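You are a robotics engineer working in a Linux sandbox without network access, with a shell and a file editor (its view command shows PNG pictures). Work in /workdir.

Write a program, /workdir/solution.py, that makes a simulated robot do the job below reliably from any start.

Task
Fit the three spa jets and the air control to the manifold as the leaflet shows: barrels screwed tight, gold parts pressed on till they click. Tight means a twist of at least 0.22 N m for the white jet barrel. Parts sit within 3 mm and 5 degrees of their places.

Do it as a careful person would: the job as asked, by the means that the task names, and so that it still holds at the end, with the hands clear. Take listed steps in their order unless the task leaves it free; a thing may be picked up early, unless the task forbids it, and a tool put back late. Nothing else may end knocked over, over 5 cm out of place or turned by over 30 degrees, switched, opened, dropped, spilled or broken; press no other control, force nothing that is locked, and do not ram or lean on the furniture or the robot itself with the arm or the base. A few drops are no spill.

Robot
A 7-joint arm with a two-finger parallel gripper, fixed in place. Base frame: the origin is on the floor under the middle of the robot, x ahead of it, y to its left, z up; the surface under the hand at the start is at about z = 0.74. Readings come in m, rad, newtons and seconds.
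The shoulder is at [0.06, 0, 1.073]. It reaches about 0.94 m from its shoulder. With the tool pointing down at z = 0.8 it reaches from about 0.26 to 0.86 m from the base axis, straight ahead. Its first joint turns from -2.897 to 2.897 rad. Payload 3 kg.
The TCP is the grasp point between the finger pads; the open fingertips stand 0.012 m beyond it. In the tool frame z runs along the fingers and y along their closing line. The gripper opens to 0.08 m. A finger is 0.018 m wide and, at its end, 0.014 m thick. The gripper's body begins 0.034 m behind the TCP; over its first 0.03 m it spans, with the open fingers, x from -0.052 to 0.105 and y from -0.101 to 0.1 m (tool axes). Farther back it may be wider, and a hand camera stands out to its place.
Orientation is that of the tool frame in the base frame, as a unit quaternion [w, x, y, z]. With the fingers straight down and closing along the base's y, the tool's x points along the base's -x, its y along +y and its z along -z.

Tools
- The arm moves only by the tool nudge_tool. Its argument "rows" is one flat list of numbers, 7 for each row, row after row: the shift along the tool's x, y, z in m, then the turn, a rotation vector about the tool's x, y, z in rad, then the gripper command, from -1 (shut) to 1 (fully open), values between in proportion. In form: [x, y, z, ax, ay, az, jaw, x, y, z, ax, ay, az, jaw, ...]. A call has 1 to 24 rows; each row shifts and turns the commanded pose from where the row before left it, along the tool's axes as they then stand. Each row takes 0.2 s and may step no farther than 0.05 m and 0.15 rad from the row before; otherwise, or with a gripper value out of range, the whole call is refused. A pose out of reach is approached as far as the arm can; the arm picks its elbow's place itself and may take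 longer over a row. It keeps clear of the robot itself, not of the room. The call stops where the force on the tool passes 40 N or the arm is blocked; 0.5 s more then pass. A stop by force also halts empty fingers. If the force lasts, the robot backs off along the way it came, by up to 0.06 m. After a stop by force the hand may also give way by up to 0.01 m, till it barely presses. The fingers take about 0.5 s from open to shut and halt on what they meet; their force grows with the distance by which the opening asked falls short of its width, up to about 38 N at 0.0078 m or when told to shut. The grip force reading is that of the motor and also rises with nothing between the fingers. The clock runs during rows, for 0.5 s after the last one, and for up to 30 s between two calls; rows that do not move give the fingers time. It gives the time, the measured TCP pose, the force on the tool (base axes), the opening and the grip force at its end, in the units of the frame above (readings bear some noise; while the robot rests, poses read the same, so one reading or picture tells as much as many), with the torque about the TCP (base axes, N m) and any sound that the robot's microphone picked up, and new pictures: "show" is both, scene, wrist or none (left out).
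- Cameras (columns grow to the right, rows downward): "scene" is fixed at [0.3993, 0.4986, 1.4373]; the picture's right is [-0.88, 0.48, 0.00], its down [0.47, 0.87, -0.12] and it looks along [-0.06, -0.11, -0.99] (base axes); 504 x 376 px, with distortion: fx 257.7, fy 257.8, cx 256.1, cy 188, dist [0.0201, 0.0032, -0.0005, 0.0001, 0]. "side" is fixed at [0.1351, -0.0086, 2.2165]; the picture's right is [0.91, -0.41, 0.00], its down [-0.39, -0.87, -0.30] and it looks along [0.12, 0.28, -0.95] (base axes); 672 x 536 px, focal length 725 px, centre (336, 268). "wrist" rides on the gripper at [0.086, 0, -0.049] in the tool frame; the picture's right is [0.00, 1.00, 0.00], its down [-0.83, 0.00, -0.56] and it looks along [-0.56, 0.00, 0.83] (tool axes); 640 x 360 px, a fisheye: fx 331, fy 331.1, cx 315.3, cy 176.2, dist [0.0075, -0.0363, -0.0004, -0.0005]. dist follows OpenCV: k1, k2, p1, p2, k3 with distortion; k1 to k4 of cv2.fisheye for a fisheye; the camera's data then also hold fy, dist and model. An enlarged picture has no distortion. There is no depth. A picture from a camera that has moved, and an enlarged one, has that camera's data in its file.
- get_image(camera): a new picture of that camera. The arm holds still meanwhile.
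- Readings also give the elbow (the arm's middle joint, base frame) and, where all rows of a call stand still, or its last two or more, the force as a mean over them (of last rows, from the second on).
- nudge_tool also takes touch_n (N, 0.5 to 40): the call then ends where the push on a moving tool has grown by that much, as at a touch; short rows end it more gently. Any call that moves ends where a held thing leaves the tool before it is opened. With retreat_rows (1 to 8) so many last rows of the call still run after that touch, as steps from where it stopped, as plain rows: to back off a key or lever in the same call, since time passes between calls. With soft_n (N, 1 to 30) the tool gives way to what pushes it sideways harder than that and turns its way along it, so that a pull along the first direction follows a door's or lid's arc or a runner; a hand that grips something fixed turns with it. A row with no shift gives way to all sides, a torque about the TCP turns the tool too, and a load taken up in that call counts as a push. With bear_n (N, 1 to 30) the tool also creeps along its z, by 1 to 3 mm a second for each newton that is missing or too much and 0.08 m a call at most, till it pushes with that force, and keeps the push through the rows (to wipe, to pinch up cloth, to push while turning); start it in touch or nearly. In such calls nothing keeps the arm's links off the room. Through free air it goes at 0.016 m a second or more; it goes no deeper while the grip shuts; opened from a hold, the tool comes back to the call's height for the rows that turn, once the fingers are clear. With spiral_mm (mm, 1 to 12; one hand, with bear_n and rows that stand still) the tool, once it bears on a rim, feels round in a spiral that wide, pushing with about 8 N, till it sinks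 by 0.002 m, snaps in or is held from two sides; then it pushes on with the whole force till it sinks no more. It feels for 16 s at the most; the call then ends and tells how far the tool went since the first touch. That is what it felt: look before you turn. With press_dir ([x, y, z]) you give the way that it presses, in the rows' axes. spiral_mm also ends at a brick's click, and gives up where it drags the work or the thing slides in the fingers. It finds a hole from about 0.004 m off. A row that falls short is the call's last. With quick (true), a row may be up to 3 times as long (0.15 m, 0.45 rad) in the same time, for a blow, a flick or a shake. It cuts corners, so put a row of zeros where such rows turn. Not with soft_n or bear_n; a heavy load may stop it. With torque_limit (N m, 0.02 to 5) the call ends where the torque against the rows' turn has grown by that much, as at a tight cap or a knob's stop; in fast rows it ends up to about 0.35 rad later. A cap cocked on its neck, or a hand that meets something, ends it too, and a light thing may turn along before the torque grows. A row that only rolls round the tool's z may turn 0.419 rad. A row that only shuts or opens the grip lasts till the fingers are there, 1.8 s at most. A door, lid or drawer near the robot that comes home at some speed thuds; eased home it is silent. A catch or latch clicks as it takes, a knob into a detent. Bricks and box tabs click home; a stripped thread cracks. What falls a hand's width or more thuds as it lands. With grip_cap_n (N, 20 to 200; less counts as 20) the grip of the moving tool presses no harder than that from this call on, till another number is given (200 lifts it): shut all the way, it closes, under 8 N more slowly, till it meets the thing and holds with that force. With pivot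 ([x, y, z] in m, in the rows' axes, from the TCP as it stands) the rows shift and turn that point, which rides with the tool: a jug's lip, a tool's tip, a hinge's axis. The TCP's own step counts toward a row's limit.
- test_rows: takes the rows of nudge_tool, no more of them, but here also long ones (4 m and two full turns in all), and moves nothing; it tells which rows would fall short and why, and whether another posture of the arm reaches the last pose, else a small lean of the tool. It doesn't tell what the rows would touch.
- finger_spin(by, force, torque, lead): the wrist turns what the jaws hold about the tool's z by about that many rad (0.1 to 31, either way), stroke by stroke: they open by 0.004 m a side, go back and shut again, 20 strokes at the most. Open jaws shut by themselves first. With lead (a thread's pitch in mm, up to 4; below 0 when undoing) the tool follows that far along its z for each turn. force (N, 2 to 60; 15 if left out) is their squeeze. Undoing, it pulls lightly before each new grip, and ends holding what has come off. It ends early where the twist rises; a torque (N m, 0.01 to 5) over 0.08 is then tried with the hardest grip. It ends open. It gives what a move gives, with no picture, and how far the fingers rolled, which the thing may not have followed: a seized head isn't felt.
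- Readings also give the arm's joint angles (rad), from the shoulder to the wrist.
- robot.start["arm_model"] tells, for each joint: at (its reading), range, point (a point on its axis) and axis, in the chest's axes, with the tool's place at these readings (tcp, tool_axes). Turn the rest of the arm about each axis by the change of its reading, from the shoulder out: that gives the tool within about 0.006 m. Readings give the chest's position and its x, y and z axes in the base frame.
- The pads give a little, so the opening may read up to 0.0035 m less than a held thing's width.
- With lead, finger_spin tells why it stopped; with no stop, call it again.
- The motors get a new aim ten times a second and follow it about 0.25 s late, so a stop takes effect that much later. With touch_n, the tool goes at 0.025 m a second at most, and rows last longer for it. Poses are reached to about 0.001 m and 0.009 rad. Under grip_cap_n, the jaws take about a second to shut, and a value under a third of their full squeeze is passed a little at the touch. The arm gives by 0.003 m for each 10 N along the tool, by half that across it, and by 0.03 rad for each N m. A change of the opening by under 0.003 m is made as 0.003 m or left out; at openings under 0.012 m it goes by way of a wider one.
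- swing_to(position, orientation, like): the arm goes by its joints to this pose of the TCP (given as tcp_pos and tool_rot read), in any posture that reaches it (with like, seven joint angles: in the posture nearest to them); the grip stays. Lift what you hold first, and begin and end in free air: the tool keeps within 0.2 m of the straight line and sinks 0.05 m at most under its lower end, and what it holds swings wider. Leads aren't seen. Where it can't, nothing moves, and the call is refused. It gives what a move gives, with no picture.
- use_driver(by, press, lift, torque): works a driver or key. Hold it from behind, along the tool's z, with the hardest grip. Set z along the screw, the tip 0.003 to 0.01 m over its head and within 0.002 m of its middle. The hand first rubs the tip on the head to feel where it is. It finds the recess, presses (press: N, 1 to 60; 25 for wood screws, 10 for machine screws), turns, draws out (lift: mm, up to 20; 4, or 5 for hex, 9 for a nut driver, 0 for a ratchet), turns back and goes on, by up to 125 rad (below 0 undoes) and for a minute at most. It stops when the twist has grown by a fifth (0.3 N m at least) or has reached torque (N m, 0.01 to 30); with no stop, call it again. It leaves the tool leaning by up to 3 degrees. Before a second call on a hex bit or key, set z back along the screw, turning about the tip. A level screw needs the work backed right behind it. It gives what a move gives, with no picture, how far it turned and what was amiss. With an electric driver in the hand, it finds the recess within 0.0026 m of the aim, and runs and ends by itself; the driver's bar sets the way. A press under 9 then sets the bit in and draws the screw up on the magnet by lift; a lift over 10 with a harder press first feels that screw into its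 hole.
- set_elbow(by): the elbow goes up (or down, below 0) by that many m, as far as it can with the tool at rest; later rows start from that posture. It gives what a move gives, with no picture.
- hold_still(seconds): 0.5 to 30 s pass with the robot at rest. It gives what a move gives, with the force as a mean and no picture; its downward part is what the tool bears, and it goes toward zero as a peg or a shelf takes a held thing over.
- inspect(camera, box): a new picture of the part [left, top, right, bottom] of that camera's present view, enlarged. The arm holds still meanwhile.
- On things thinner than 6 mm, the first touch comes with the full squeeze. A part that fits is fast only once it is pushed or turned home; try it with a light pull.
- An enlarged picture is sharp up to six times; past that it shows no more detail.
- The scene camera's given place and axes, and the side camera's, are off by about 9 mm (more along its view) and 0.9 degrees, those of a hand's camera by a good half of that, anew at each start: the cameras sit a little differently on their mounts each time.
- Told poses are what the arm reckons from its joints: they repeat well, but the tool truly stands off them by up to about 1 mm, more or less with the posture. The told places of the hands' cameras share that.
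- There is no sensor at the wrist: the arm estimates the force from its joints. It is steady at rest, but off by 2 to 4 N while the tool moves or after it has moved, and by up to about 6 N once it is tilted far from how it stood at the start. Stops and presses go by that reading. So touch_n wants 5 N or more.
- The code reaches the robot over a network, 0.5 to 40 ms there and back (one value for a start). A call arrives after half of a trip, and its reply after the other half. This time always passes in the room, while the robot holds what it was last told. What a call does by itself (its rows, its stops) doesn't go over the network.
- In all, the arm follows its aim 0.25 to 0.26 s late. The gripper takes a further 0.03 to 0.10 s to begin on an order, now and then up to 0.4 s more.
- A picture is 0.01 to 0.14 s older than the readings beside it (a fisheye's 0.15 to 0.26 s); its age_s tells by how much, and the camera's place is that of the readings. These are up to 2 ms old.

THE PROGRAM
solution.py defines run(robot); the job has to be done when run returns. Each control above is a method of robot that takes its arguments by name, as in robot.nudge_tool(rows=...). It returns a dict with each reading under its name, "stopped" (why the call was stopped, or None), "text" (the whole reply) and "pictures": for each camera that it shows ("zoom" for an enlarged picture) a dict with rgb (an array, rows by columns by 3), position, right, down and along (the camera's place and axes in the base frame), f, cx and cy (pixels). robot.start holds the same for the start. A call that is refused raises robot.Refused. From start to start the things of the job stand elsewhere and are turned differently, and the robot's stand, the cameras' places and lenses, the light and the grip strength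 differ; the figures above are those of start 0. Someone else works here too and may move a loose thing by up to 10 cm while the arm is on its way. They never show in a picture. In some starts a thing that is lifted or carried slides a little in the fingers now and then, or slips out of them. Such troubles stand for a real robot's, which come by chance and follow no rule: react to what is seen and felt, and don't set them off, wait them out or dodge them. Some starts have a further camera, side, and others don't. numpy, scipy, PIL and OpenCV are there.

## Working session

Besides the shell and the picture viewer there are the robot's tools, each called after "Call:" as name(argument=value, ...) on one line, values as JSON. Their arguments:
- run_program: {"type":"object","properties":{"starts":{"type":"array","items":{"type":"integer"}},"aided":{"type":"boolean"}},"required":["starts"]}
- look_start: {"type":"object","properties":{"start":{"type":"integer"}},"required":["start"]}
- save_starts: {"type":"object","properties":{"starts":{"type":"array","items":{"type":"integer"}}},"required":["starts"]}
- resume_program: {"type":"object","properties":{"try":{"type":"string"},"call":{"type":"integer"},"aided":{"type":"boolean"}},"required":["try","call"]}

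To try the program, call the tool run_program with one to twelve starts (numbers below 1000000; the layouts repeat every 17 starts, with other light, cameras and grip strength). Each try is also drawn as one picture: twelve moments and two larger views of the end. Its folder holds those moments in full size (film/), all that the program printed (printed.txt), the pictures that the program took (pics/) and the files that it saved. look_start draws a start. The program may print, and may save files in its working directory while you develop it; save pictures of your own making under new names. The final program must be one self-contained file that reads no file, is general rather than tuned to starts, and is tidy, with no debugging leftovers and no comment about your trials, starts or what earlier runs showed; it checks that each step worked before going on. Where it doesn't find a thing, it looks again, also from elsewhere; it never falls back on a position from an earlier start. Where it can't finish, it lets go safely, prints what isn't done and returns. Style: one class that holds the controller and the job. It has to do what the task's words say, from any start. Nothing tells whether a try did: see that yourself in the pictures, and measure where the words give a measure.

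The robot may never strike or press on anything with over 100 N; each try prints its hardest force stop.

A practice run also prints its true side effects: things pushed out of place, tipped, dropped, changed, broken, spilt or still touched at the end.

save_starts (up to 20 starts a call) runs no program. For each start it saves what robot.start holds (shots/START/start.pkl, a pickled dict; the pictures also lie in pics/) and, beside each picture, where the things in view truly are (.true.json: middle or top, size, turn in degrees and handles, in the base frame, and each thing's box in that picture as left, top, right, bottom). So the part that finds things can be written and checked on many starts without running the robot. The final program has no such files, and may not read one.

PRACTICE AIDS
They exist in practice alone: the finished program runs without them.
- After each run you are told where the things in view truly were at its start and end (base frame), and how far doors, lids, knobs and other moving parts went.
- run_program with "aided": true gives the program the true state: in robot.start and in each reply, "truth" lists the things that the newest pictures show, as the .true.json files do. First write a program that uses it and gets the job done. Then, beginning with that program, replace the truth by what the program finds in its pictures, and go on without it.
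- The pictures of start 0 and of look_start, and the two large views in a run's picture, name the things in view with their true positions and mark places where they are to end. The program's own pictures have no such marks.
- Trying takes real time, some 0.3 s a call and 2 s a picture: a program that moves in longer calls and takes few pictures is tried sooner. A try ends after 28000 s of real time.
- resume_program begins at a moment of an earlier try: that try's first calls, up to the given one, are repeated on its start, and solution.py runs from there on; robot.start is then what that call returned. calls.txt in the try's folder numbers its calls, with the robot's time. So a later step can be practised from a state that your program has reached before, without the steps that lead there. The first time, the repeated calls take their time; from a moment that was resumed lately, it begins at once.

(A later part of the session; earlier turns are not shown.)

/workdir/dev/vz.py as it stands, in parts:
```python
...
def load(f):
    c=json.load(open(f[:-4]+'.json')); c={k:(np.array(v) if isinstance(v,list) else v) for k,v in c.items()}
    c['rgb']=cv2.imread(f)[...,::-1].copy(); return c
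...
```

```bash
cd /workdir; cat dev/vz.py; cat dev/t3.py; cat dev/mont.py; ls shots/0 shots/0/pics; cat shots/0/pics/*wrist.true.json | head -80
```

```text
import numpy as np, cv2, json, glob
from scipy.spatial.transform import Rotation as Rot
from scipy.optimize import least_squares
from scipy import ndimage
np.set_printoptions(precision=4, suppress=True, linewidth=200)
def load(f):
    c=json.load(open(f[:-4]+'.json')); c={k:(np.array(v) if isinstance(v,list) else v) for k,v in c.items()}
    c['rgb']=cv2.imread(f)[...,::-1].copy(); return c
def cam(c,m=np.zeros(6)):
    A=np.array([c['right'],c['down'],c['along']]).T
    U,_,V=np.linalg.svd(A); A=U@V
    return c['position']+A@m[:3], A@Rot.from_rotvec(m[3:]).as_matrix()
def proj(c,P,m=np.zeros(6)):
    p,A=cam(c,m); d=(P-p)@A
    return np.stack([c['cx']+c['f']*d[...,0]/d[...,2],c['cy']+c['f']*d[...,1]/d[...,2]],-1)
def back(c,uv,z,m=np.zeros(6)):
    p,A=cam(c,m); uv=np.asarray(uv,float)
    d=np.stack([(uv[...,0]-c['cx'])/c['f'],(uv[...,1]-c['cy'])/c['f'],np.ones(uv.shape[:-1])],-1)@A.T
    return p+d*((z-p[2])/d[...,2])[...,None]
def snap(c,uv,n,rng,sig=1.0):
    im=cv2.GaussianBlur(c['rgb'].astype('f'),(0,0),sig)
    t=np.arange(-rng-1,rng+1.01,0.5)
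    q=(uv[:,None]+n[:,None]*t[None,:,None]).astype('f')
    s=cv2.remap(im,q[...,0],q[...,1],cv2.INTER_LINEAR,borderMode=cv2.BORDER_REPLICATE)
    g=np.linalg.norm(s[:,2:]-s[:,:-2],axis=-1); t=t[1:-1]
    i=np.clip(g.argmax(1),1,len(t)-2); k=np.arange(len(i))
    a,b,d=g[k,i-1],g[k,i],g[k,i+1]
    off=t[i]+0.5*np.clip(0.5*(a-d)/np.minimum(a-2*b+d,-1e-6),-1,1)
    return uv+n*off[:,None],b
def ell(c,l,r,t,b):
    a=np.linspace(0,2*np.pi,120,endpoint=False)
    uv=np.stack([(l+r)/2+(r-l)/2*np.cos(a),(t+b)/2+(b-t)/2*np.sin(a)],1)
    for rng in (5,2):
        tg=np.roll(uv,-1,0)-np.roll(uv,1,0); n=np.stack([tg[:,1],-tg[:,0]],1); n/=np.linalg.norm(n,axis=1)[:,None]
        q,g=snap(c,uv,n,rng)
        ok=g>3
        for it in range(3):
            (x,y),(w,h),an=cv2.fitEllipse(q[ok].astype('f')); an=np.radians(an); Rm=np.array([[np.cos(an),-np.sin(an)],[np.sin(an),np.cos(an)]])
            e=(np.linalg.norm(((q-[x,y])@Rm)/[w/2,h/2],axis=1)-1)*min(w,h)/2
            ok=(g>3)&(abs(e)<max(0.7,2*np.median(abs(e))))
        uv=np.stack([w/2*np.cos(a),h/2*np.sin(a)],1)@Rm.T+[x,y]
    return q[ok]
from vz import *
import pickle,sys
from scipy.sparse import lil_matrix
# r,z,crease
PR={
'barrel':[(15.5,0,0),(22,0,0),(22,35.5,0),(21.5,36.7,1),(18.6,36.7,1),(18.6,45.1,1),(17.7,46,1),(11.1,46,1),(10.2,45.1,1),(10.2,34,1),(15.5,34,0)],
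'gasket':[(15.7,0,1),(23,0,1),(23,4,1),(15.7,4,1)],
'nozzle':[(4,0,0),(9.3,0,1),(10,0.8,0),(10,11,0),(13.5,11,1),(13.5,14,1),(7.4,14.5,1),(7,29,1),(4,29,1)],
'port':[(10.3,0,0),(15,0,1),(15,18.5,1),(13.7,20,1),(11.3,20,1),(10.3,19,1)],
'air':[(10.3,0,0),(15,0,1),(15,19,1),(14,20,1),(11.3,20,1),(10.3,19,1)],
'ring':[(19,0,0),(28,0,1),(28.3,15,0),(25.7,21,1),(13,25,1),(13,21,1),(19,15,0)],
'cap':[(4,0,0),(19.3,0,1),(19.5,14,0),(16.7,20.5,1),(0,21,0),(0,12,0),(4,12,0)],
'spout':[(5.4,0,0),(9,0,1),(9.8,0.8,0),(9.8,7,0),(12.7,9.5,0),(14,15,0),(12.5,20,0),(7.5,25.5,1),(7.5,33,1),(5.4,33,1)],
'spool':[(0,0,0),(9.3,0,1),(9.9,0.8,0),(9.9,14,0),(14,14,1),(14,26,1),(4,27,1),(4,39,1),(3,40,1),(0,40,0)],
}
POS={'barrel':[0.0966,0.6755,0.74],'gasket':[0.228,0.425,0.758],'gasket2':[0.2475,0.503,0.758],'nozzle':[0.3045,0.6116,0.74],'port':[0.3333,0.4367,0.801],'air':[0.5069,0.2626,0.801],'ring':[0.4665,0.1656,0.74],'cap':[0.5525,0.0921,0.74],'spout':[0.6648,0.0447,0.74],'spool':[0.773,0.301,0.74]}
TR={'barrel':[0.097,0.676],'gasket':[0.228,0.425],'gasket2':[0.248,0.503],'nozzle':[0.305,0.612],'ring':[0.467,0.166],'spout':[0.665,0.045],'spool':[0.773,0.301]}
views=[]
seen=[]
for n,P,p,R,q,c in pickle.load(open('/workdir/runs/007_start0/views.pkl','rb')):
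    if seen and np.linalg.norm(seen[-1]-p)<0.005: continue
    seen.append(p); c['tcp']=p; views.append((n,c))
import re
tc=[np.array(l.split('[')[1].split(']')[0].split(),float) for l in open('/workdir/runs/005_start0/printed.txt') if ' p [' in l]
for k,(n,i) in enumerate(zip(np.repeat(['barrel','gasket2','nozzle','port','air','ring','cap','spout','spool'],2),(3,7,12,15,20,23,28,31,36,40,44,48,52,56,61,64,69,73))):
    if i in (15,36): continue
    c=load('/workdir/runs/005_start0/pics/%03d_zoom.png'%i); c['tcp']=tc[k]; views.append((str(n),c))
def samples(V,cr,C):
    V=np.array(V); n=len(V); E=np.roll(V,-1,0)-V; N=np.stack([E[:,1],-E[:,0]],1); N/=np.linalg.norm(N,axis=1)[:,None]
    rho=np.hypot(*C[:2]); tc=np.arctan2(C[1],C[0]); S=[]
    for i in range(n):
        r,z=V[i]
        if r>0.5:
            th=np.linspace(0,2*np.pi,int(2*np.pi*r/1.0),endpoint=False)
            fa=lambda k:N[k,0]*(rho*np.cos(th-tc)-r)+N[k,1]*(C[2]-z)>0
            ok=(fa(i)|fa(i-1)) if cr[i] else (fa(i)!=fa(i-1))
            S+=[(i,i,0,t) for t in th[ok]]
        if abs(N[i,0])>0.05 and r>0:
            c=(N[i,0]*r+N[i,1]*(z-C[2]))/(N[i,0]*rho)
            L=np.linalg.norm(E[i])
            if abs(c)<1 and N[i,0]>0:
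                for s in (-1,1): S+=[(i,(i+1)%n,t,tc+s*np.arccos(c)) for t in (np.arange(int(L/0.7))+0.5)/max(1,int(L/0.7))]
    S=np.array(S); P,T=pts(V,S)
    mask=np.zeros((600,400),'u1'); cv2.fillPoly(mask,[np.round((V+[0,5])*10).astype('i')],1); mask=cv2.erode(mask,np.ones((5,5),'u1'))
    d=C-P; d/=np.linalg.norm(d,axis=1)[:,None]; Q=P[:,None]+d[:,None]*np.arange(0.3,60,0.3)[None,:,None]
    hit=mask[np.clip(((Q[...,2]+5)*10).round().astype(int),0,599),np.clip((np.hypot(Q[...,0],Q[...,1])*10).round().astype(int),0,399)].any(1)
    return S[~hit]
def pts(V,S):
    i,j,t,th=S[:,0].astype(int),S[:,1].astype(int),S[:,2:3],S[:,3]
    a=V[i]*(1-t)+V[j]*t; c,s=np.cos(th),np.sin(th); e=V[j]-V[i]
    T=np.where((i==j)[:,None],np.stack([-s,c,0*c],1),np.stack([e[:,0]*c,e[:,0]*s,e[:,1]],1))
    return np.stack([a[:,0]*c,a[:,0]*s,a[:,1]],1),T/np.linalg.norm(T,axis=1)[:,None]
V={k:np.array(v,float)[:,:2] for k,v in PR.items()}; CR={k:[a[2] for a in v] for k,v in PR.items()}
POS={k:np.array(v) for k,v in POS.items()}
m=np.array([-0.0021,-0.0019,0.0108,-0.0132,-0.0003,-0.013]); off=np.zeros((len(views),2))
try: V,POS,m,off=pickle.load(open('st.pkl','rb'))
except Exception: pass
def gs(c,uv,n,R=24):
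    im=cv2.GaussianBlur(c['rgb'].astype('f'),(0,0),1.5); gx=cv2.Sobel(im,-1,1,0)/8; gy=cv2.Sobel(im,-1,0,1)/8
    gx=np.pad(gx,((200,200),(200,200),(0,0))); gy=np.pad(gy,((200,200),(200,200),(0,0))); acc=0
    for (u,v),(a,b) in zip(np.round(uv).astype(int)+200,n):
        if 100<u<940 and 100<v<940:
            sl=np.s_[v-R:v+R+1,u-R:u+R+1]; acc=acc+np.minimum(np.linalg.norm(gx[sl]*a+gy[sl]*b,axis=-1),5)
    i,j=np.unravel_index(acc.argmax(),acc.shape); return np.array([j-R,i-R],float)
VV={k:v.copy() for k,v in V.items()}
for v in VV.values(): v[abs(v)<0.05]=0
names=list(POS); kinds=list(V)
first=not off.any()
for it,rng in enumerate((7,6,4,3,2.5,2) if first else (8,5,3,2)):
    obs=[]
    for k,(n,c) in enumerate(views):
        kd=n.strip('2'); C=(cam(c,m)[0]-POS[n])*1e3; S=samples(V[kd],CR[kd],C); P,T=pts(V[kd],S)
        uv=proj(c,POS[n]+P/1e3,m); tg=proj(c,POS[n]+(P+0.1*T)/1e3,m)-uv; nn=np.stack([tg[:,1],-tg[:,0]],1); nn/=np.linalg.norm(nn,axis=1)[:,None]
        if it==0 and first: off[k]=gs(c,uv,nn)
        q,g=snap(c,uv+off[k],nn,rng); ok=(g>2.5)&(q.min(1)>3)&(q.max(1)<636)&(abs(((q-uv-off[k])*nn).sum(1))<rng-0.3)
        obs.append((n,kd,c,S[ok],q[ok],nn[ok],np.minimum(g[ok]/10,1)**0.5))
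    x0=np.concatenate([m*1e3]+[POS[n]*1e3 for n in names]+[V[k].ravel() for k in kinds]+[off.ravel()])
    def unpack(x):
        i=6; ps={}; vs={}
        for n in names: ps[n]=x[i:i+3]/1e3; i+=3
        for k in kinds: vs[k]=x[i:i+V[k].size].reshape(-1,2); i+=V[k].size
        return x[:6]/1e3,ps,vs,x[i:].reshape(-1,2)
    def f(x):
        m,ps,vs,of=unpack(x); o=[]
        for k,(n,kd,c,S,q,nn,w) in enumerate(obs):
            e=((proj(c,ps[n]+pts(vs[kd],S)[0]/1e3,m)+of[k]-q)*nn).sum(1); o.append(w*np.sign(e)*np.sqrt(np.log1p((e/0.8)**2))*0.5)
        for n in TR: o.append((ps[n][:2]-TR[n])/0.0006)
        for n in names:
            if n not in('port','air'): o.append([(ps[n][2]-(0.758 if 'gask' in n else 0.74))/0.0001])
        o.append([(ps['port'][2]-ps['air'][2])/0.0001])
        for k in kinds:
            V0=VV[k]; o.append(((vs[k]-V0)/1.0).ravel()); o.append(vs[k][V0==0]/0.02)
        o.append([(vs['gasket'][1,0]-23)/0.03,(vs['gasket'][2,0]-23)/0.03])
        o.append(of.ravel()/3)
        return np.concatenate(o)
    r=least_squares(f,x0,max_nfev=8); m,POS,V,off=unpack(r.x); off=off.copy()
    print(it,m,r.cost,len(r.fun),flush=True)
pickle.dump((V,POS,m,off),open('st.pkl','wb'))
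for k in kinds: print(k,' '.join('(%.2f,%.2f)'%tuple(v) for v in V[k]))
for n in names: print(n,POS[n])
ims=[]
for k,(n,c) in enumerate(views):
    kd=n.strip('2'); p,A=cam(c); al=np.array([-0.5623,0,0.827]); M=np.array([[0,1,0],np.cross(al,[0,1,0]),al]).T; R=A@M.T
    d=c['position']-c['tcp']-R@[0.086,0,-0.0479]
    print(n,'off mm',off[k]*np.linalg.norm(p-POS[n])/c['f']*1e3,'told d',(d@A)[:2]*1e3, d*1e3)
    C=(cam(c,m)[0]-POS[n])*1e3; S=samples(V[kd],CR[kd],C); uv=proj(c,POS[n]+pts(V[kd],S)[0]/1e3,m)+off[k]
    im=np.ascontiguousarray(c['rgb'][...,::-1])
    for u in uv: cv2.circle(im,tuple(np.round(u).astype(int)),1,(255,0,255),-1)
    cv2.imwrite(f'/workdir/pics/fit_{n}_{k:02d}.png',im)
import sys
from PIL import Image, ImageDraw
out=sys.argv[1]; cols=int(sys.argv[2]); sz=int(sys.argv[3]); fs=sys.argv[4:]
ims=[Image.open(f).convert('RGB') for f in fs]
h=max(int(sz*im.height/im.width) for im in ims)
M=Image.new('RGB',(sz*cols,h*((len(ims)+cols-1)//cols)))
for j,im in enumerate(ims):
    im=im.resize((sz,int(sz*im.height/im.width)),Image.LANCZOS)
    ImageDraw.Draw(im).text((3,3),fs[j].split('/')[-1],fill=(255,255,0))
    M.paste(im,((j%cols)*sz,(j//cols)*h))
M.save(out)
shots/0:
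pics
start.pkl

shots/0/pics:
000_scene.json
000_scene.png
000_scene.true.json
000_side.json
000_side.png
000_side.true.json
000_wrist.json
000_wrist.png
000_wrist.true.json
{"time_s": 0.0, "things": [{"name": "black gasket", "centre": [0.207, 0.348, 0.76], "size": [0.046, 0.046, 0.004], "yaw": -15.0, "tilt": 0, "foot_top_z": [0.758, 0.762], "box": [204, 56, 247, 98]}, {"name": "blue nozzle", "centre": [0.062, 0.459, 0.754], "size": [0.027, 0.027, 0.029], "yaw": -35.0, "tilt": 0, "foot_top_z": [0.74, 0.769], "box": [314, -69, 341, -44]}, {"name": "silver ball spout", "centre": [0.665, 0.045, 0.756], "size": [0.028, 0.028, 0.033], "yaw": -129.0, "tilt": 0, "foot_top_z": [0.74, 0.773], "box": [123, 287, 135, 304]}, {"name": "black gasket", "centre": [0.228, 0.425, 0.76], "size": [0.046, 0.046, 0.004], "yaw": -15.0, "tilt": 0, "foot_top_z": [0.758, 0.762], "box": [273, 73, 315, 114]}, {"name": "blue nozzle", "centre": [0.431, 0.459, 0.754], "size": [0.027, 0.027, 0.029], "yaw": -23.0, "tilt": 0, "foot_top_z": [0.74, 0.769], "box": [312, 216, 331, 236]}, {"name": "silver ball spout", "centre": [0.631, -0.072, 0.756], "size": [0.028, 0.028, 0.033], "yaw": -118.0, "tilt": 0, "foot_top_z": [0.74, 0.773], "box": [77, 270, 92, 289]}, {"name": "black gasket", "centre": [0.248, 0.503, 0.76], "size": [0.046, 0.046, 0.004], "yaw": -15.0, "tilt": 0, "foot_top_z": [0.758, 0.762], "box": [343, 91, 383, 130]}, {"name": "blue nozzle", "centre": [0.305, 0.612, 0.754], "size": [0.027, 0.027, 0.029], "yaw": 34.0, "tilt": 0, "foot_top_z": [0.74, 0.769], "box": [431, 141, 452, 164]}, {"name": "silver ball spout", "centre": [0.547, 0.434, 0.756], "size": [0.028, 0.028, 0.033], "yaw": -144.0, "tilt": 0, "foot_top_z": [0.74, 0.773], "box": [297, 266, 314, 287]}, {"name": "red air spool", "centre":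 [0.773, 0.301, 0.76], "size": [0.028, 0.028, 0.04], "yaw": 47.0, "tilt": 0, "foot_top_z": [0.74, 0.78], "box": [240, 326, 254, 345]}, {"name": "white jet barrel", "centre": [0.097, 0.676, 0.763], "size": [0.045, 0.045, 0.046], "yaw": -88.0, "tilt": 0, "foot_top_z": [0.74, 0.786], "box": [488, -25, 548, 30]}, {"name": "gold face ring", "centre": [0.354, 0.234, 0.752], "size": [0.057, 0.057, 0.025], "yaw": 128.0, "tilt": 0, "foot_top_z": [0.74, 0.765], "box": [146, 158, 185, 199]}, {"name": "white jet barrel", "centre": [0.003, 0.575, 0.763], "size": [0.045, 0.045, 0.046], "yaw": -66.0, "tilt": 0, "foot_top_z": [0.74, 0.786], "box": [408, -122, 480, -64]}, {"name": "gold face ring", "centre": [0.467, 0.166, 0.752], "size": [0.057, 0.057, 0.025], "yaw": -51.0, "tilt": 0, "foot_top_z": [0.74, 0.765], "box": [130, 216, 165, 250]}, {"name": "white jet barrel", "centre": [0.152, 0.759, 0.763], "size": [0.045, 0.045, 0.046], "yaw": -80.0, "tilt": 0, "foot_top_z": [0.74, 0.786], "box": [536, 33, 584, 83]}, {"name": "gold face ring", "centre": [0.783, 0.158, 0.752], "size": [0.057, 0.057, 0.025], "yaw": 145.0, "tilt": 0, "foot_top_z": [0.74, 0.765], "box": [186, 320, 204, 339]}]}
```

View /workdir/start0/pics/000_scene.png

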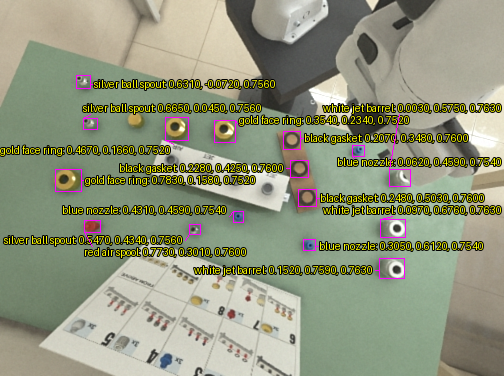

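```bash
cd /workdir; python3 dev/mont.py pics/m_scene.png 4 504 $(for i in 1 2 3 4 5 6 7 8 9 10 11 12; do echo shots/$i/pics/000_scene.png; done); python3 dev/mont.py pics/m_wrist.png 3 640 $(for i in 1 2 3 4 5 6 7 8 9 10 11 12; do echo shots/$i/pics/000_wrist.png; done); python3 - <<'E'
import pickle,numpy as np
np.set_printoptions(precision=3,suppress=True)
for i in range(17):
    s=pickle.load(open(f'shots/{i}/start.pkl','rb'))
    print(i,s['tcp_pos'],s['tool_rot'],s['joint angles'],s['chest position'],s['pictures']['scene']['position'],s['pictures']['scene']['along'])
print(s.keys()); print({k:(v if k!='rgb' else v.shape) for k,v in s['pictures']['scene'].items()}); print({k:(v if k!='rgb' else v.shape) for k,v in s['pictures']['wrist'].items()}); print(s['arm_model'])
E
```

```text
0 [0.182, 0.4518, 1.0681] [0.0, 0.001, 1.0, 0.0] [1.297, -0.232, 0.009, 2.337, 0.002, 1.038, 1.307] [0.0001, -0.0001, 1.0729] [0.399 0.499 1.437] [-0.06  -0.11  -0.992]
1 [0.2793, 0.3808, 1.0177] [0.0, 0.0, 1.0, 0.0] [1.033, -0.257, 0.014, 2.499, 0.003, 0.899, 1.045] [0.0001, 0.0001, 1.0731] [0.402 0.647 1.438] [ 0.124 -0.256 -0.959]
2 [0.222, 0.4819, 1.0294] [0.0, 0.0, 1.0, 0.0] [1.223, -0.068, 0.024, 2.264, 0.002, 0.946, 1.244] [-0.0001, -0.0002, 1.0731] [0.4   0.647 1.278] [ 0.006 -0.241 -0.97 ]
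3 [0.1703, 0.4447, 1.0287] [0.0, 0.0, 1.0, 0.0] [1.316, -0.215, 0.012, 2.428, 0.003, 0.929, 1.325] [-0.0001, -0.0, 1.0731] [0.221 0.647 1.438] [ 0.077 -0.222 -0.972]
4 [0.1991, 0.5084, 1.0912] [-0.001, 0.001, 1.0, -0.001] [1.29, -0.075, 0.014, 2.105, 0.002, 1.114, 1.304] [0.0001, 0.0, 1.0731] [0.4   0.647 1.438] [-0.045 -0.22  -0.975]
5 [0.0968, 0.3888, 1.0163] [0.0, 0.0, 1.0, -0.001] [1.299, -0.415, 0.178, 2.644, 0.091, 0.911, 1.405] [0.0002, -0.0002, 1.073] [0.4   0.645 1.278] [ 0.01  -0.414 -0.91 ]
6 [0.4485, 0.1855, 1.0379] [0.0, 0.0, 1.0, 0.0] [0.422, -0.312, 0.023, 2.499, 0.009, 0.955, 0.438] [0.0001, -0.0, 1.073] [ 0.054 -0.492  1.44 ] [ 0.279  0.612 -0.74 ]
7 [0.5495, 0.0744, 1.0909] [0.0, 0.0, 1.0, 0.0] [0.148, -0.171, 0.002, 2.213, 0.0, 1.1, 0.152] [-0.0, -0.0, 1.073] [ 0.058 -0.648  1.28 ] [ 0.585  0.147 -0.798]
8 [0.0835, 0.4541, 1.0897] [0.0, 0.0, 1.0, 0.0] [1.152, -0.312, 0.342, 2.339, 0.117, 1.101, 1.426] [-0.0002, -0.0001, 1.0731] [0.398 0.647 1.438] [-0.162 -0.265 -0.951]
9 [-0.0553, 0.4766, 1.0324] [0.0, 0.0, 1.0, 0.0] [0.613, -0.314, 1.148, 2.309, 0.344, 0.993, 1.55] [-0.0003, -0.0, 1.0731] [0.052 0.647 1.438] [ 0.143 -0.262 -0.954]
10 [0.3779, 0.0046, 1.0691] [0.0, 0.0, 1.0, 0.0] [0.188, -0.754, -0.161, 2.744, -0.12, 1.148, 0.12] [0.0, -0.0001, 1.073] [ 0.218 -0.644  1.439] [-0.139  0.448 -0.883]
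11 [0.5233, -0.0239, 1.0938] [0.001, -0.001, 1.0, 0.001] [-0.031, -0.269, -0.019, 2.307, -0.005, 1.101, -0.049] [0.0002, -0.0, 1.0729] [ 0.401 -0.64   1.282] [ 0.084  0.77  -0.632]
12 [0.0633, 0.4976, 1.0469] [0.0, 0.0, 1.0, 0.0] [1.169, -0.131, 0.386, 2.274, 0.059, 0.99, 1.52] [0.0001, 0.0001, 1.073] [0.398 0.648 1.438] [-0.129 -0.167 -0.978]
13 [0.3895, 0.2453, 1.0689] [-0.001, 0.0, 1.0, -0.001] [0.634, -0.412, 0.007, 2.505, 0.003, 1.051, 0.639] [-0.0001, -0.0, 1.0732] [0.398 0.644 1.439] [-0.154 -0.437 -0.886]
14 [0.397, 0.0448, 1.0875] [0.0, 0.0, 1.0, 0.0] [0.166, -0.675, -0.03, 2.655, -0.021, 1.164, 0.15] [0.0, -0.0001, 1.0731] [0.054 0.643 1.28 ] [ 0.328 -0.557 -0.763]
15 [0.4553, 0.2311, 1.0507] [0.0, 0.001, 1.0, 0.0] [0.513, -0.244, 0.014, 2.396, 0.005, 0.99, 0.527] [-0.0001, 0.0, 1.073] [0.398 0.644 1.279] [-0.187 -0.457 -0.869]
16 [0.2356, 0.4887, 1.0897] [0.0, 0.0, 1.0, 0.0] [1.211, -0.099, 0.014, 2.136, 0.002, 1.105, 1.225] [0.0001, 0.0001, 1.0732] [0.398 0.646 1.438] [-0.188 -0.309 -0.932]
dict_keys(['stopped', 'text', 'time', 'tcp_pos', 'tool_rot', 'force', 'ft_torque', 'grip_width', 'gripper_force', 'joint angles', 'elbow', 'chest position', 'chest axes', 'pictures', 'arm_model'])
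{'position': array([0.398, 0.646, 1.438]), 'right': array([-0.855,  0.519,  0.   ]), 'down': array([ 0.484,  0.797, -0.361]), 'along': array([-0.188, -0.309, -0.932]), 'f': 258.6, 'cx': 256.1, 'cy': 188.0, 'fy': 258.8, 'dist': array([ 0.02 ,  0.003, -0.001,  0.   ,  0.   ]), 'model': 'radial', 'age_s': 0.041, 'rgb': (376, 504, 3)}
{'position': array([0.149, 0.488, 1.138]), 'right': array([ 0.001,  1.   , -0.001]), 'down': array([ 0.827, -0.   ,  0.563]), 'along': array([ 0.563, -0.001, -0.827]), 'f': 331.0, 'cx': 315.3, 'cy': 176.2, 'fy': 331.1, 'dist': array([ 0.007, -0.036, -0.   , -0.001]), 'model': 'fisheye', 'age_s': 0.233, 'rgb': (360, 640, 3)}
{'at': [1.21039, -0.09879, 0.01484, 2.13558, 0.00192, 1.10462, 1.2247], 'range': [[-2.86234, 2.86234], [-1.72788, 1.72788], [-2.86234, 2.86234], [0.10472, 3.03687], [-2.86234, 2.86234], [-0.57596, 3.12414], [-3.64774, 2.07694]], 'point': [[0.06, 0.0, 0.0], [0.06, 0.0, 0.0], [0.049, -0.0291, 0.3145], [0.0768, 0.0481, 0.3226], [0.2057, 0.4057, 0.2237], [0.2057, 0.4057, 0.2237], [0.2356, 0.4885, 0.1167]], 'axis': [[0.0, 0.0, 1.0], [-0.9358, 0.3526, 0.0], [-0.0348, -0.0922, 0.9951], [-0.9409, 0.3388, -0.0015], [0.3032, 0.8403, -0.4494], [-0.9406, 0.3396, 0.0003], [-0.0002, 0.0001, -1.0]], 'slides': [False, False, False, False, False, False, False], 'tcp': [0.2356, 0.4885, 0.0167], 'tool_axes': [[-1.0, 0.0005, 0.0002], [0.0005, 1.0, 0.0001], [-0.0002, 0.0001, -1.0]]}
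```

View /workdir/pics/m_scene.png

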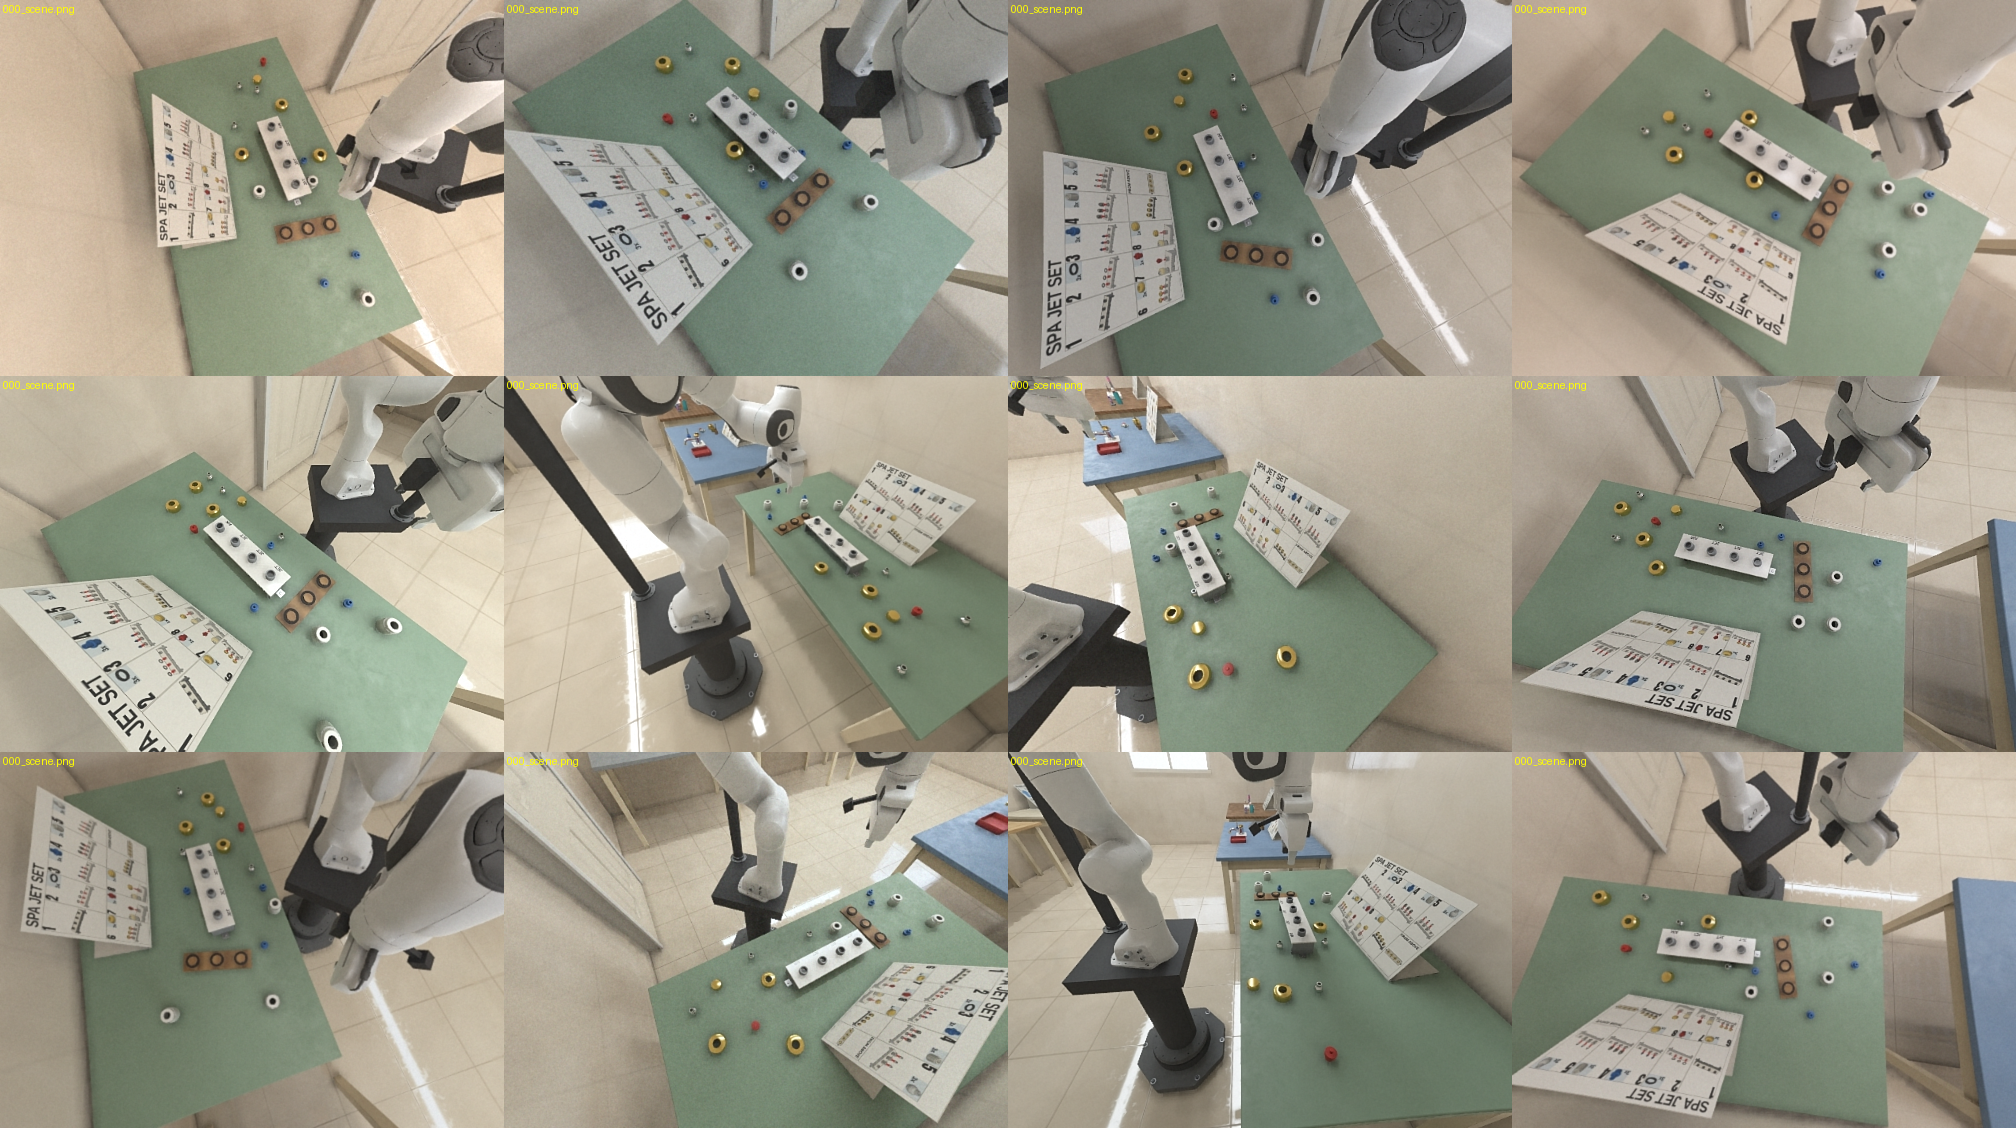

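View /workdir/pics/m_wrist.png

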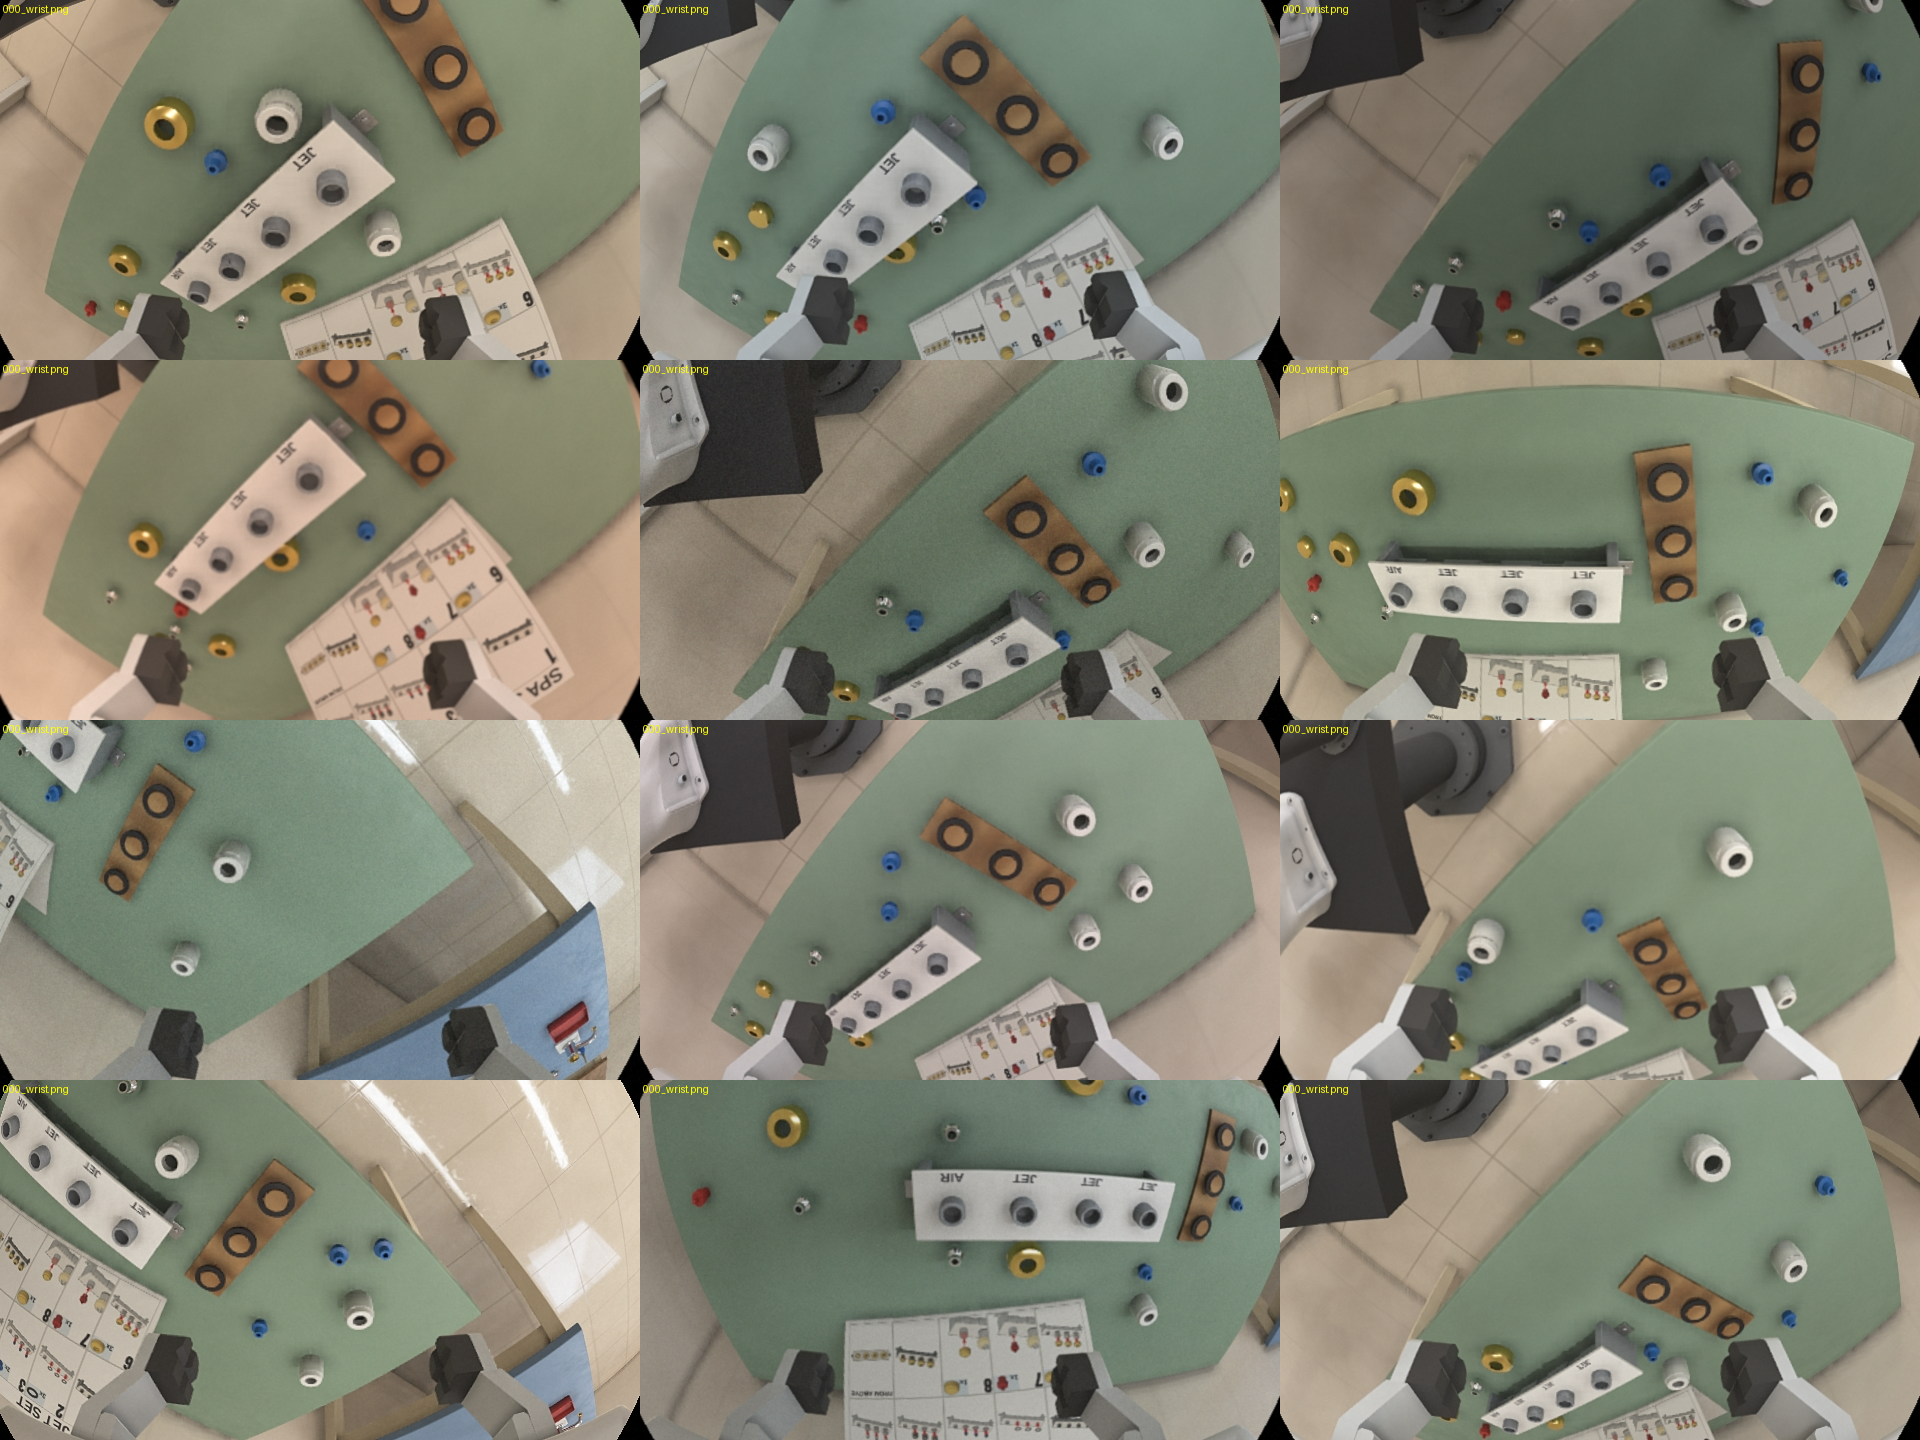

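```bash
cd /workdir; python3 - <<'E'
import pickle,numpy as np,json,glob,collections
S=collections.defaultdict(set)
for f in glob.glob('shots/*/pics/*.true.json'):
    for t in json.load(open(f))['things']: S[t['name']].add((tuple(t['size']),tuple(t.get('foot_top_z',())),t.get('tilt')))
for k,v in S.items(): print(k,v)
s=pickle.load(open('shots/3/start.pkl','rb')); print(repr(s['pictures']['wrist']['down']),s['pictures']['wrist']['position'])
E
cat runs/011_start0/pics/$(ls runs/011_start0/pics | grep json | grep -v true | head -3 | tail -1); echo; cat runs/010_start0/printed.txt | cut -c1-260 | head -60; python3 dev/mont.py pics/m_side.png 3 672 $(for i in 2 5 7 11 14 15; do echo shots/$i/pics/000_side.png; done)
```

```text
black gasket {((0.046, 0.046, 0.004), (0.758, 0.762), 0)}
blue nozzle {((0.027, 0.027, 0.029), (0.74, 0.769), 0)}
silver ball spout {((0.028, 0.028, 0.033), (0.74, 0.773), 0)}
red air spool {((0.028, 0.028, 0.04), (0.74, 0.78), 0)}
white jet barrel {((0.045, 0.045, 0.046), (0.74, 0.786), 0)}
gold face ring {((0.057, 0.057, 0.025), (0.74, 0.765), 0)}
array([ 0.8276, -0.001 ,  0.5612]) [0.0835 0.4442 1.0768]
{"position": [0.394, 0.3754, 0.9439], "right": [-0.7105, -0.7037, 0.0052], "down": [-0.5796, 0.5895, 0.5626], "along": [-0.399, 0.3968, -0.8267], "f": 745.7, "cx": 320.6, "cy": 141.6, "age_s": 0.188}
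spin z=35.8 p [0.334  0.4364 0.8368] F [1.3, -1.6, 0.6] T [0.06, -0.05, -0.22] w 0.0662 gf 0.0 t 89.0
    > mean force: [1.14, -1.55, 0.58]
    > fingers rolled: 10.001
    > strokes: 4
[ 1.613  0.386 -0.564  2.328  0.417  0.52   2.082] {'stopped': None, 'time': 89.0, 'tcp_pos': [0.334, 0.4364, 0.8368], 'tool_rot': [0.0, 0.631, 0.775, 0.0], 'force': [1.3, -1.6, 0.6], 'mean force': [1.14, -1.55, 0.58], 'ft_torque': [0.06, -0.05, -0.22], 'grip_
[{'name': 'white jet barrel', 'centre': [0.334, 0.437, 0.832], 'size': [0.045, 0.045, 0.046], 'yaw': 87.0, 'tilt': 0, 'foot_top_z': [0.809, 0.855]}]
spin z=32.9 p [0.3341 0.4364 0.8339] F [0.0, 0.1, 0.7] T [0.0, 0.14, 0.06] w 0.0653 gf 0.0 t 137.6
    > mean force: [0.2, 0.2, 0.61]
    > fingers rolled: 8.587
    > strokes: 5
    > stopped: the twist at the wrist rose to the torque asked for
[ 1.197  0.332 -0.175  2.346  0.11   0.469  0.934] {'stopped': 'the twist at the wrist rose to the torque asked for', 'time': 137.6, 'tcp_pos': [0.3341, 0.4364, 0.8339], 'tool_rot': [0.004, -0.001, 1.0, 0.0], 'force': [0.0, 0.1, 0.7], 'mean force': [0.2, 0.2, 
[{'name': 'white jet barrel', 'centre': [0.334, 0.437, 0.829], 'size': [0.045, 0.045, 0.046], 'yaw': -74.0, 'tilt': 0, 'foot_top_z': [0.806, 0.852]}]
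spin z=33.0 p [0.3345 0.4364 0.834 ] F [-0.5, -0.4, -0.2] T [-0.04, -0.06, -0.17] w 0.0653 gf 0.1 t 149.9
    > mean force: [-0.28, -0.39, -0.03]
    > fingers rolled: 0.0
    > strokes: 2
    > stopped: the twist at the wrist rose to the torque asked for
[ 1.194  0.332 -0.169  2.344  0.106  0.471  0.946] {'stopped': 'the twist at the wrist rose to the torque asked for', 'time': 149.9, 'tcp_pos': [0.3345, 0.4364, 0.834], 'tool_rot': [0.003, 0.004, 1.0, -0.001], 'force': [-0.5, -0.4, -0.2], 'mean force': [-0.28,
[{'name': 'white jet barrel', 'centre': [0.334, 0.437, 0.829], 'size': [0.045, 0.045, 0.046], 'yaw': -75.0, 'tilt': 0, 'foot_top_z': [0.806, 0.852]}]
```

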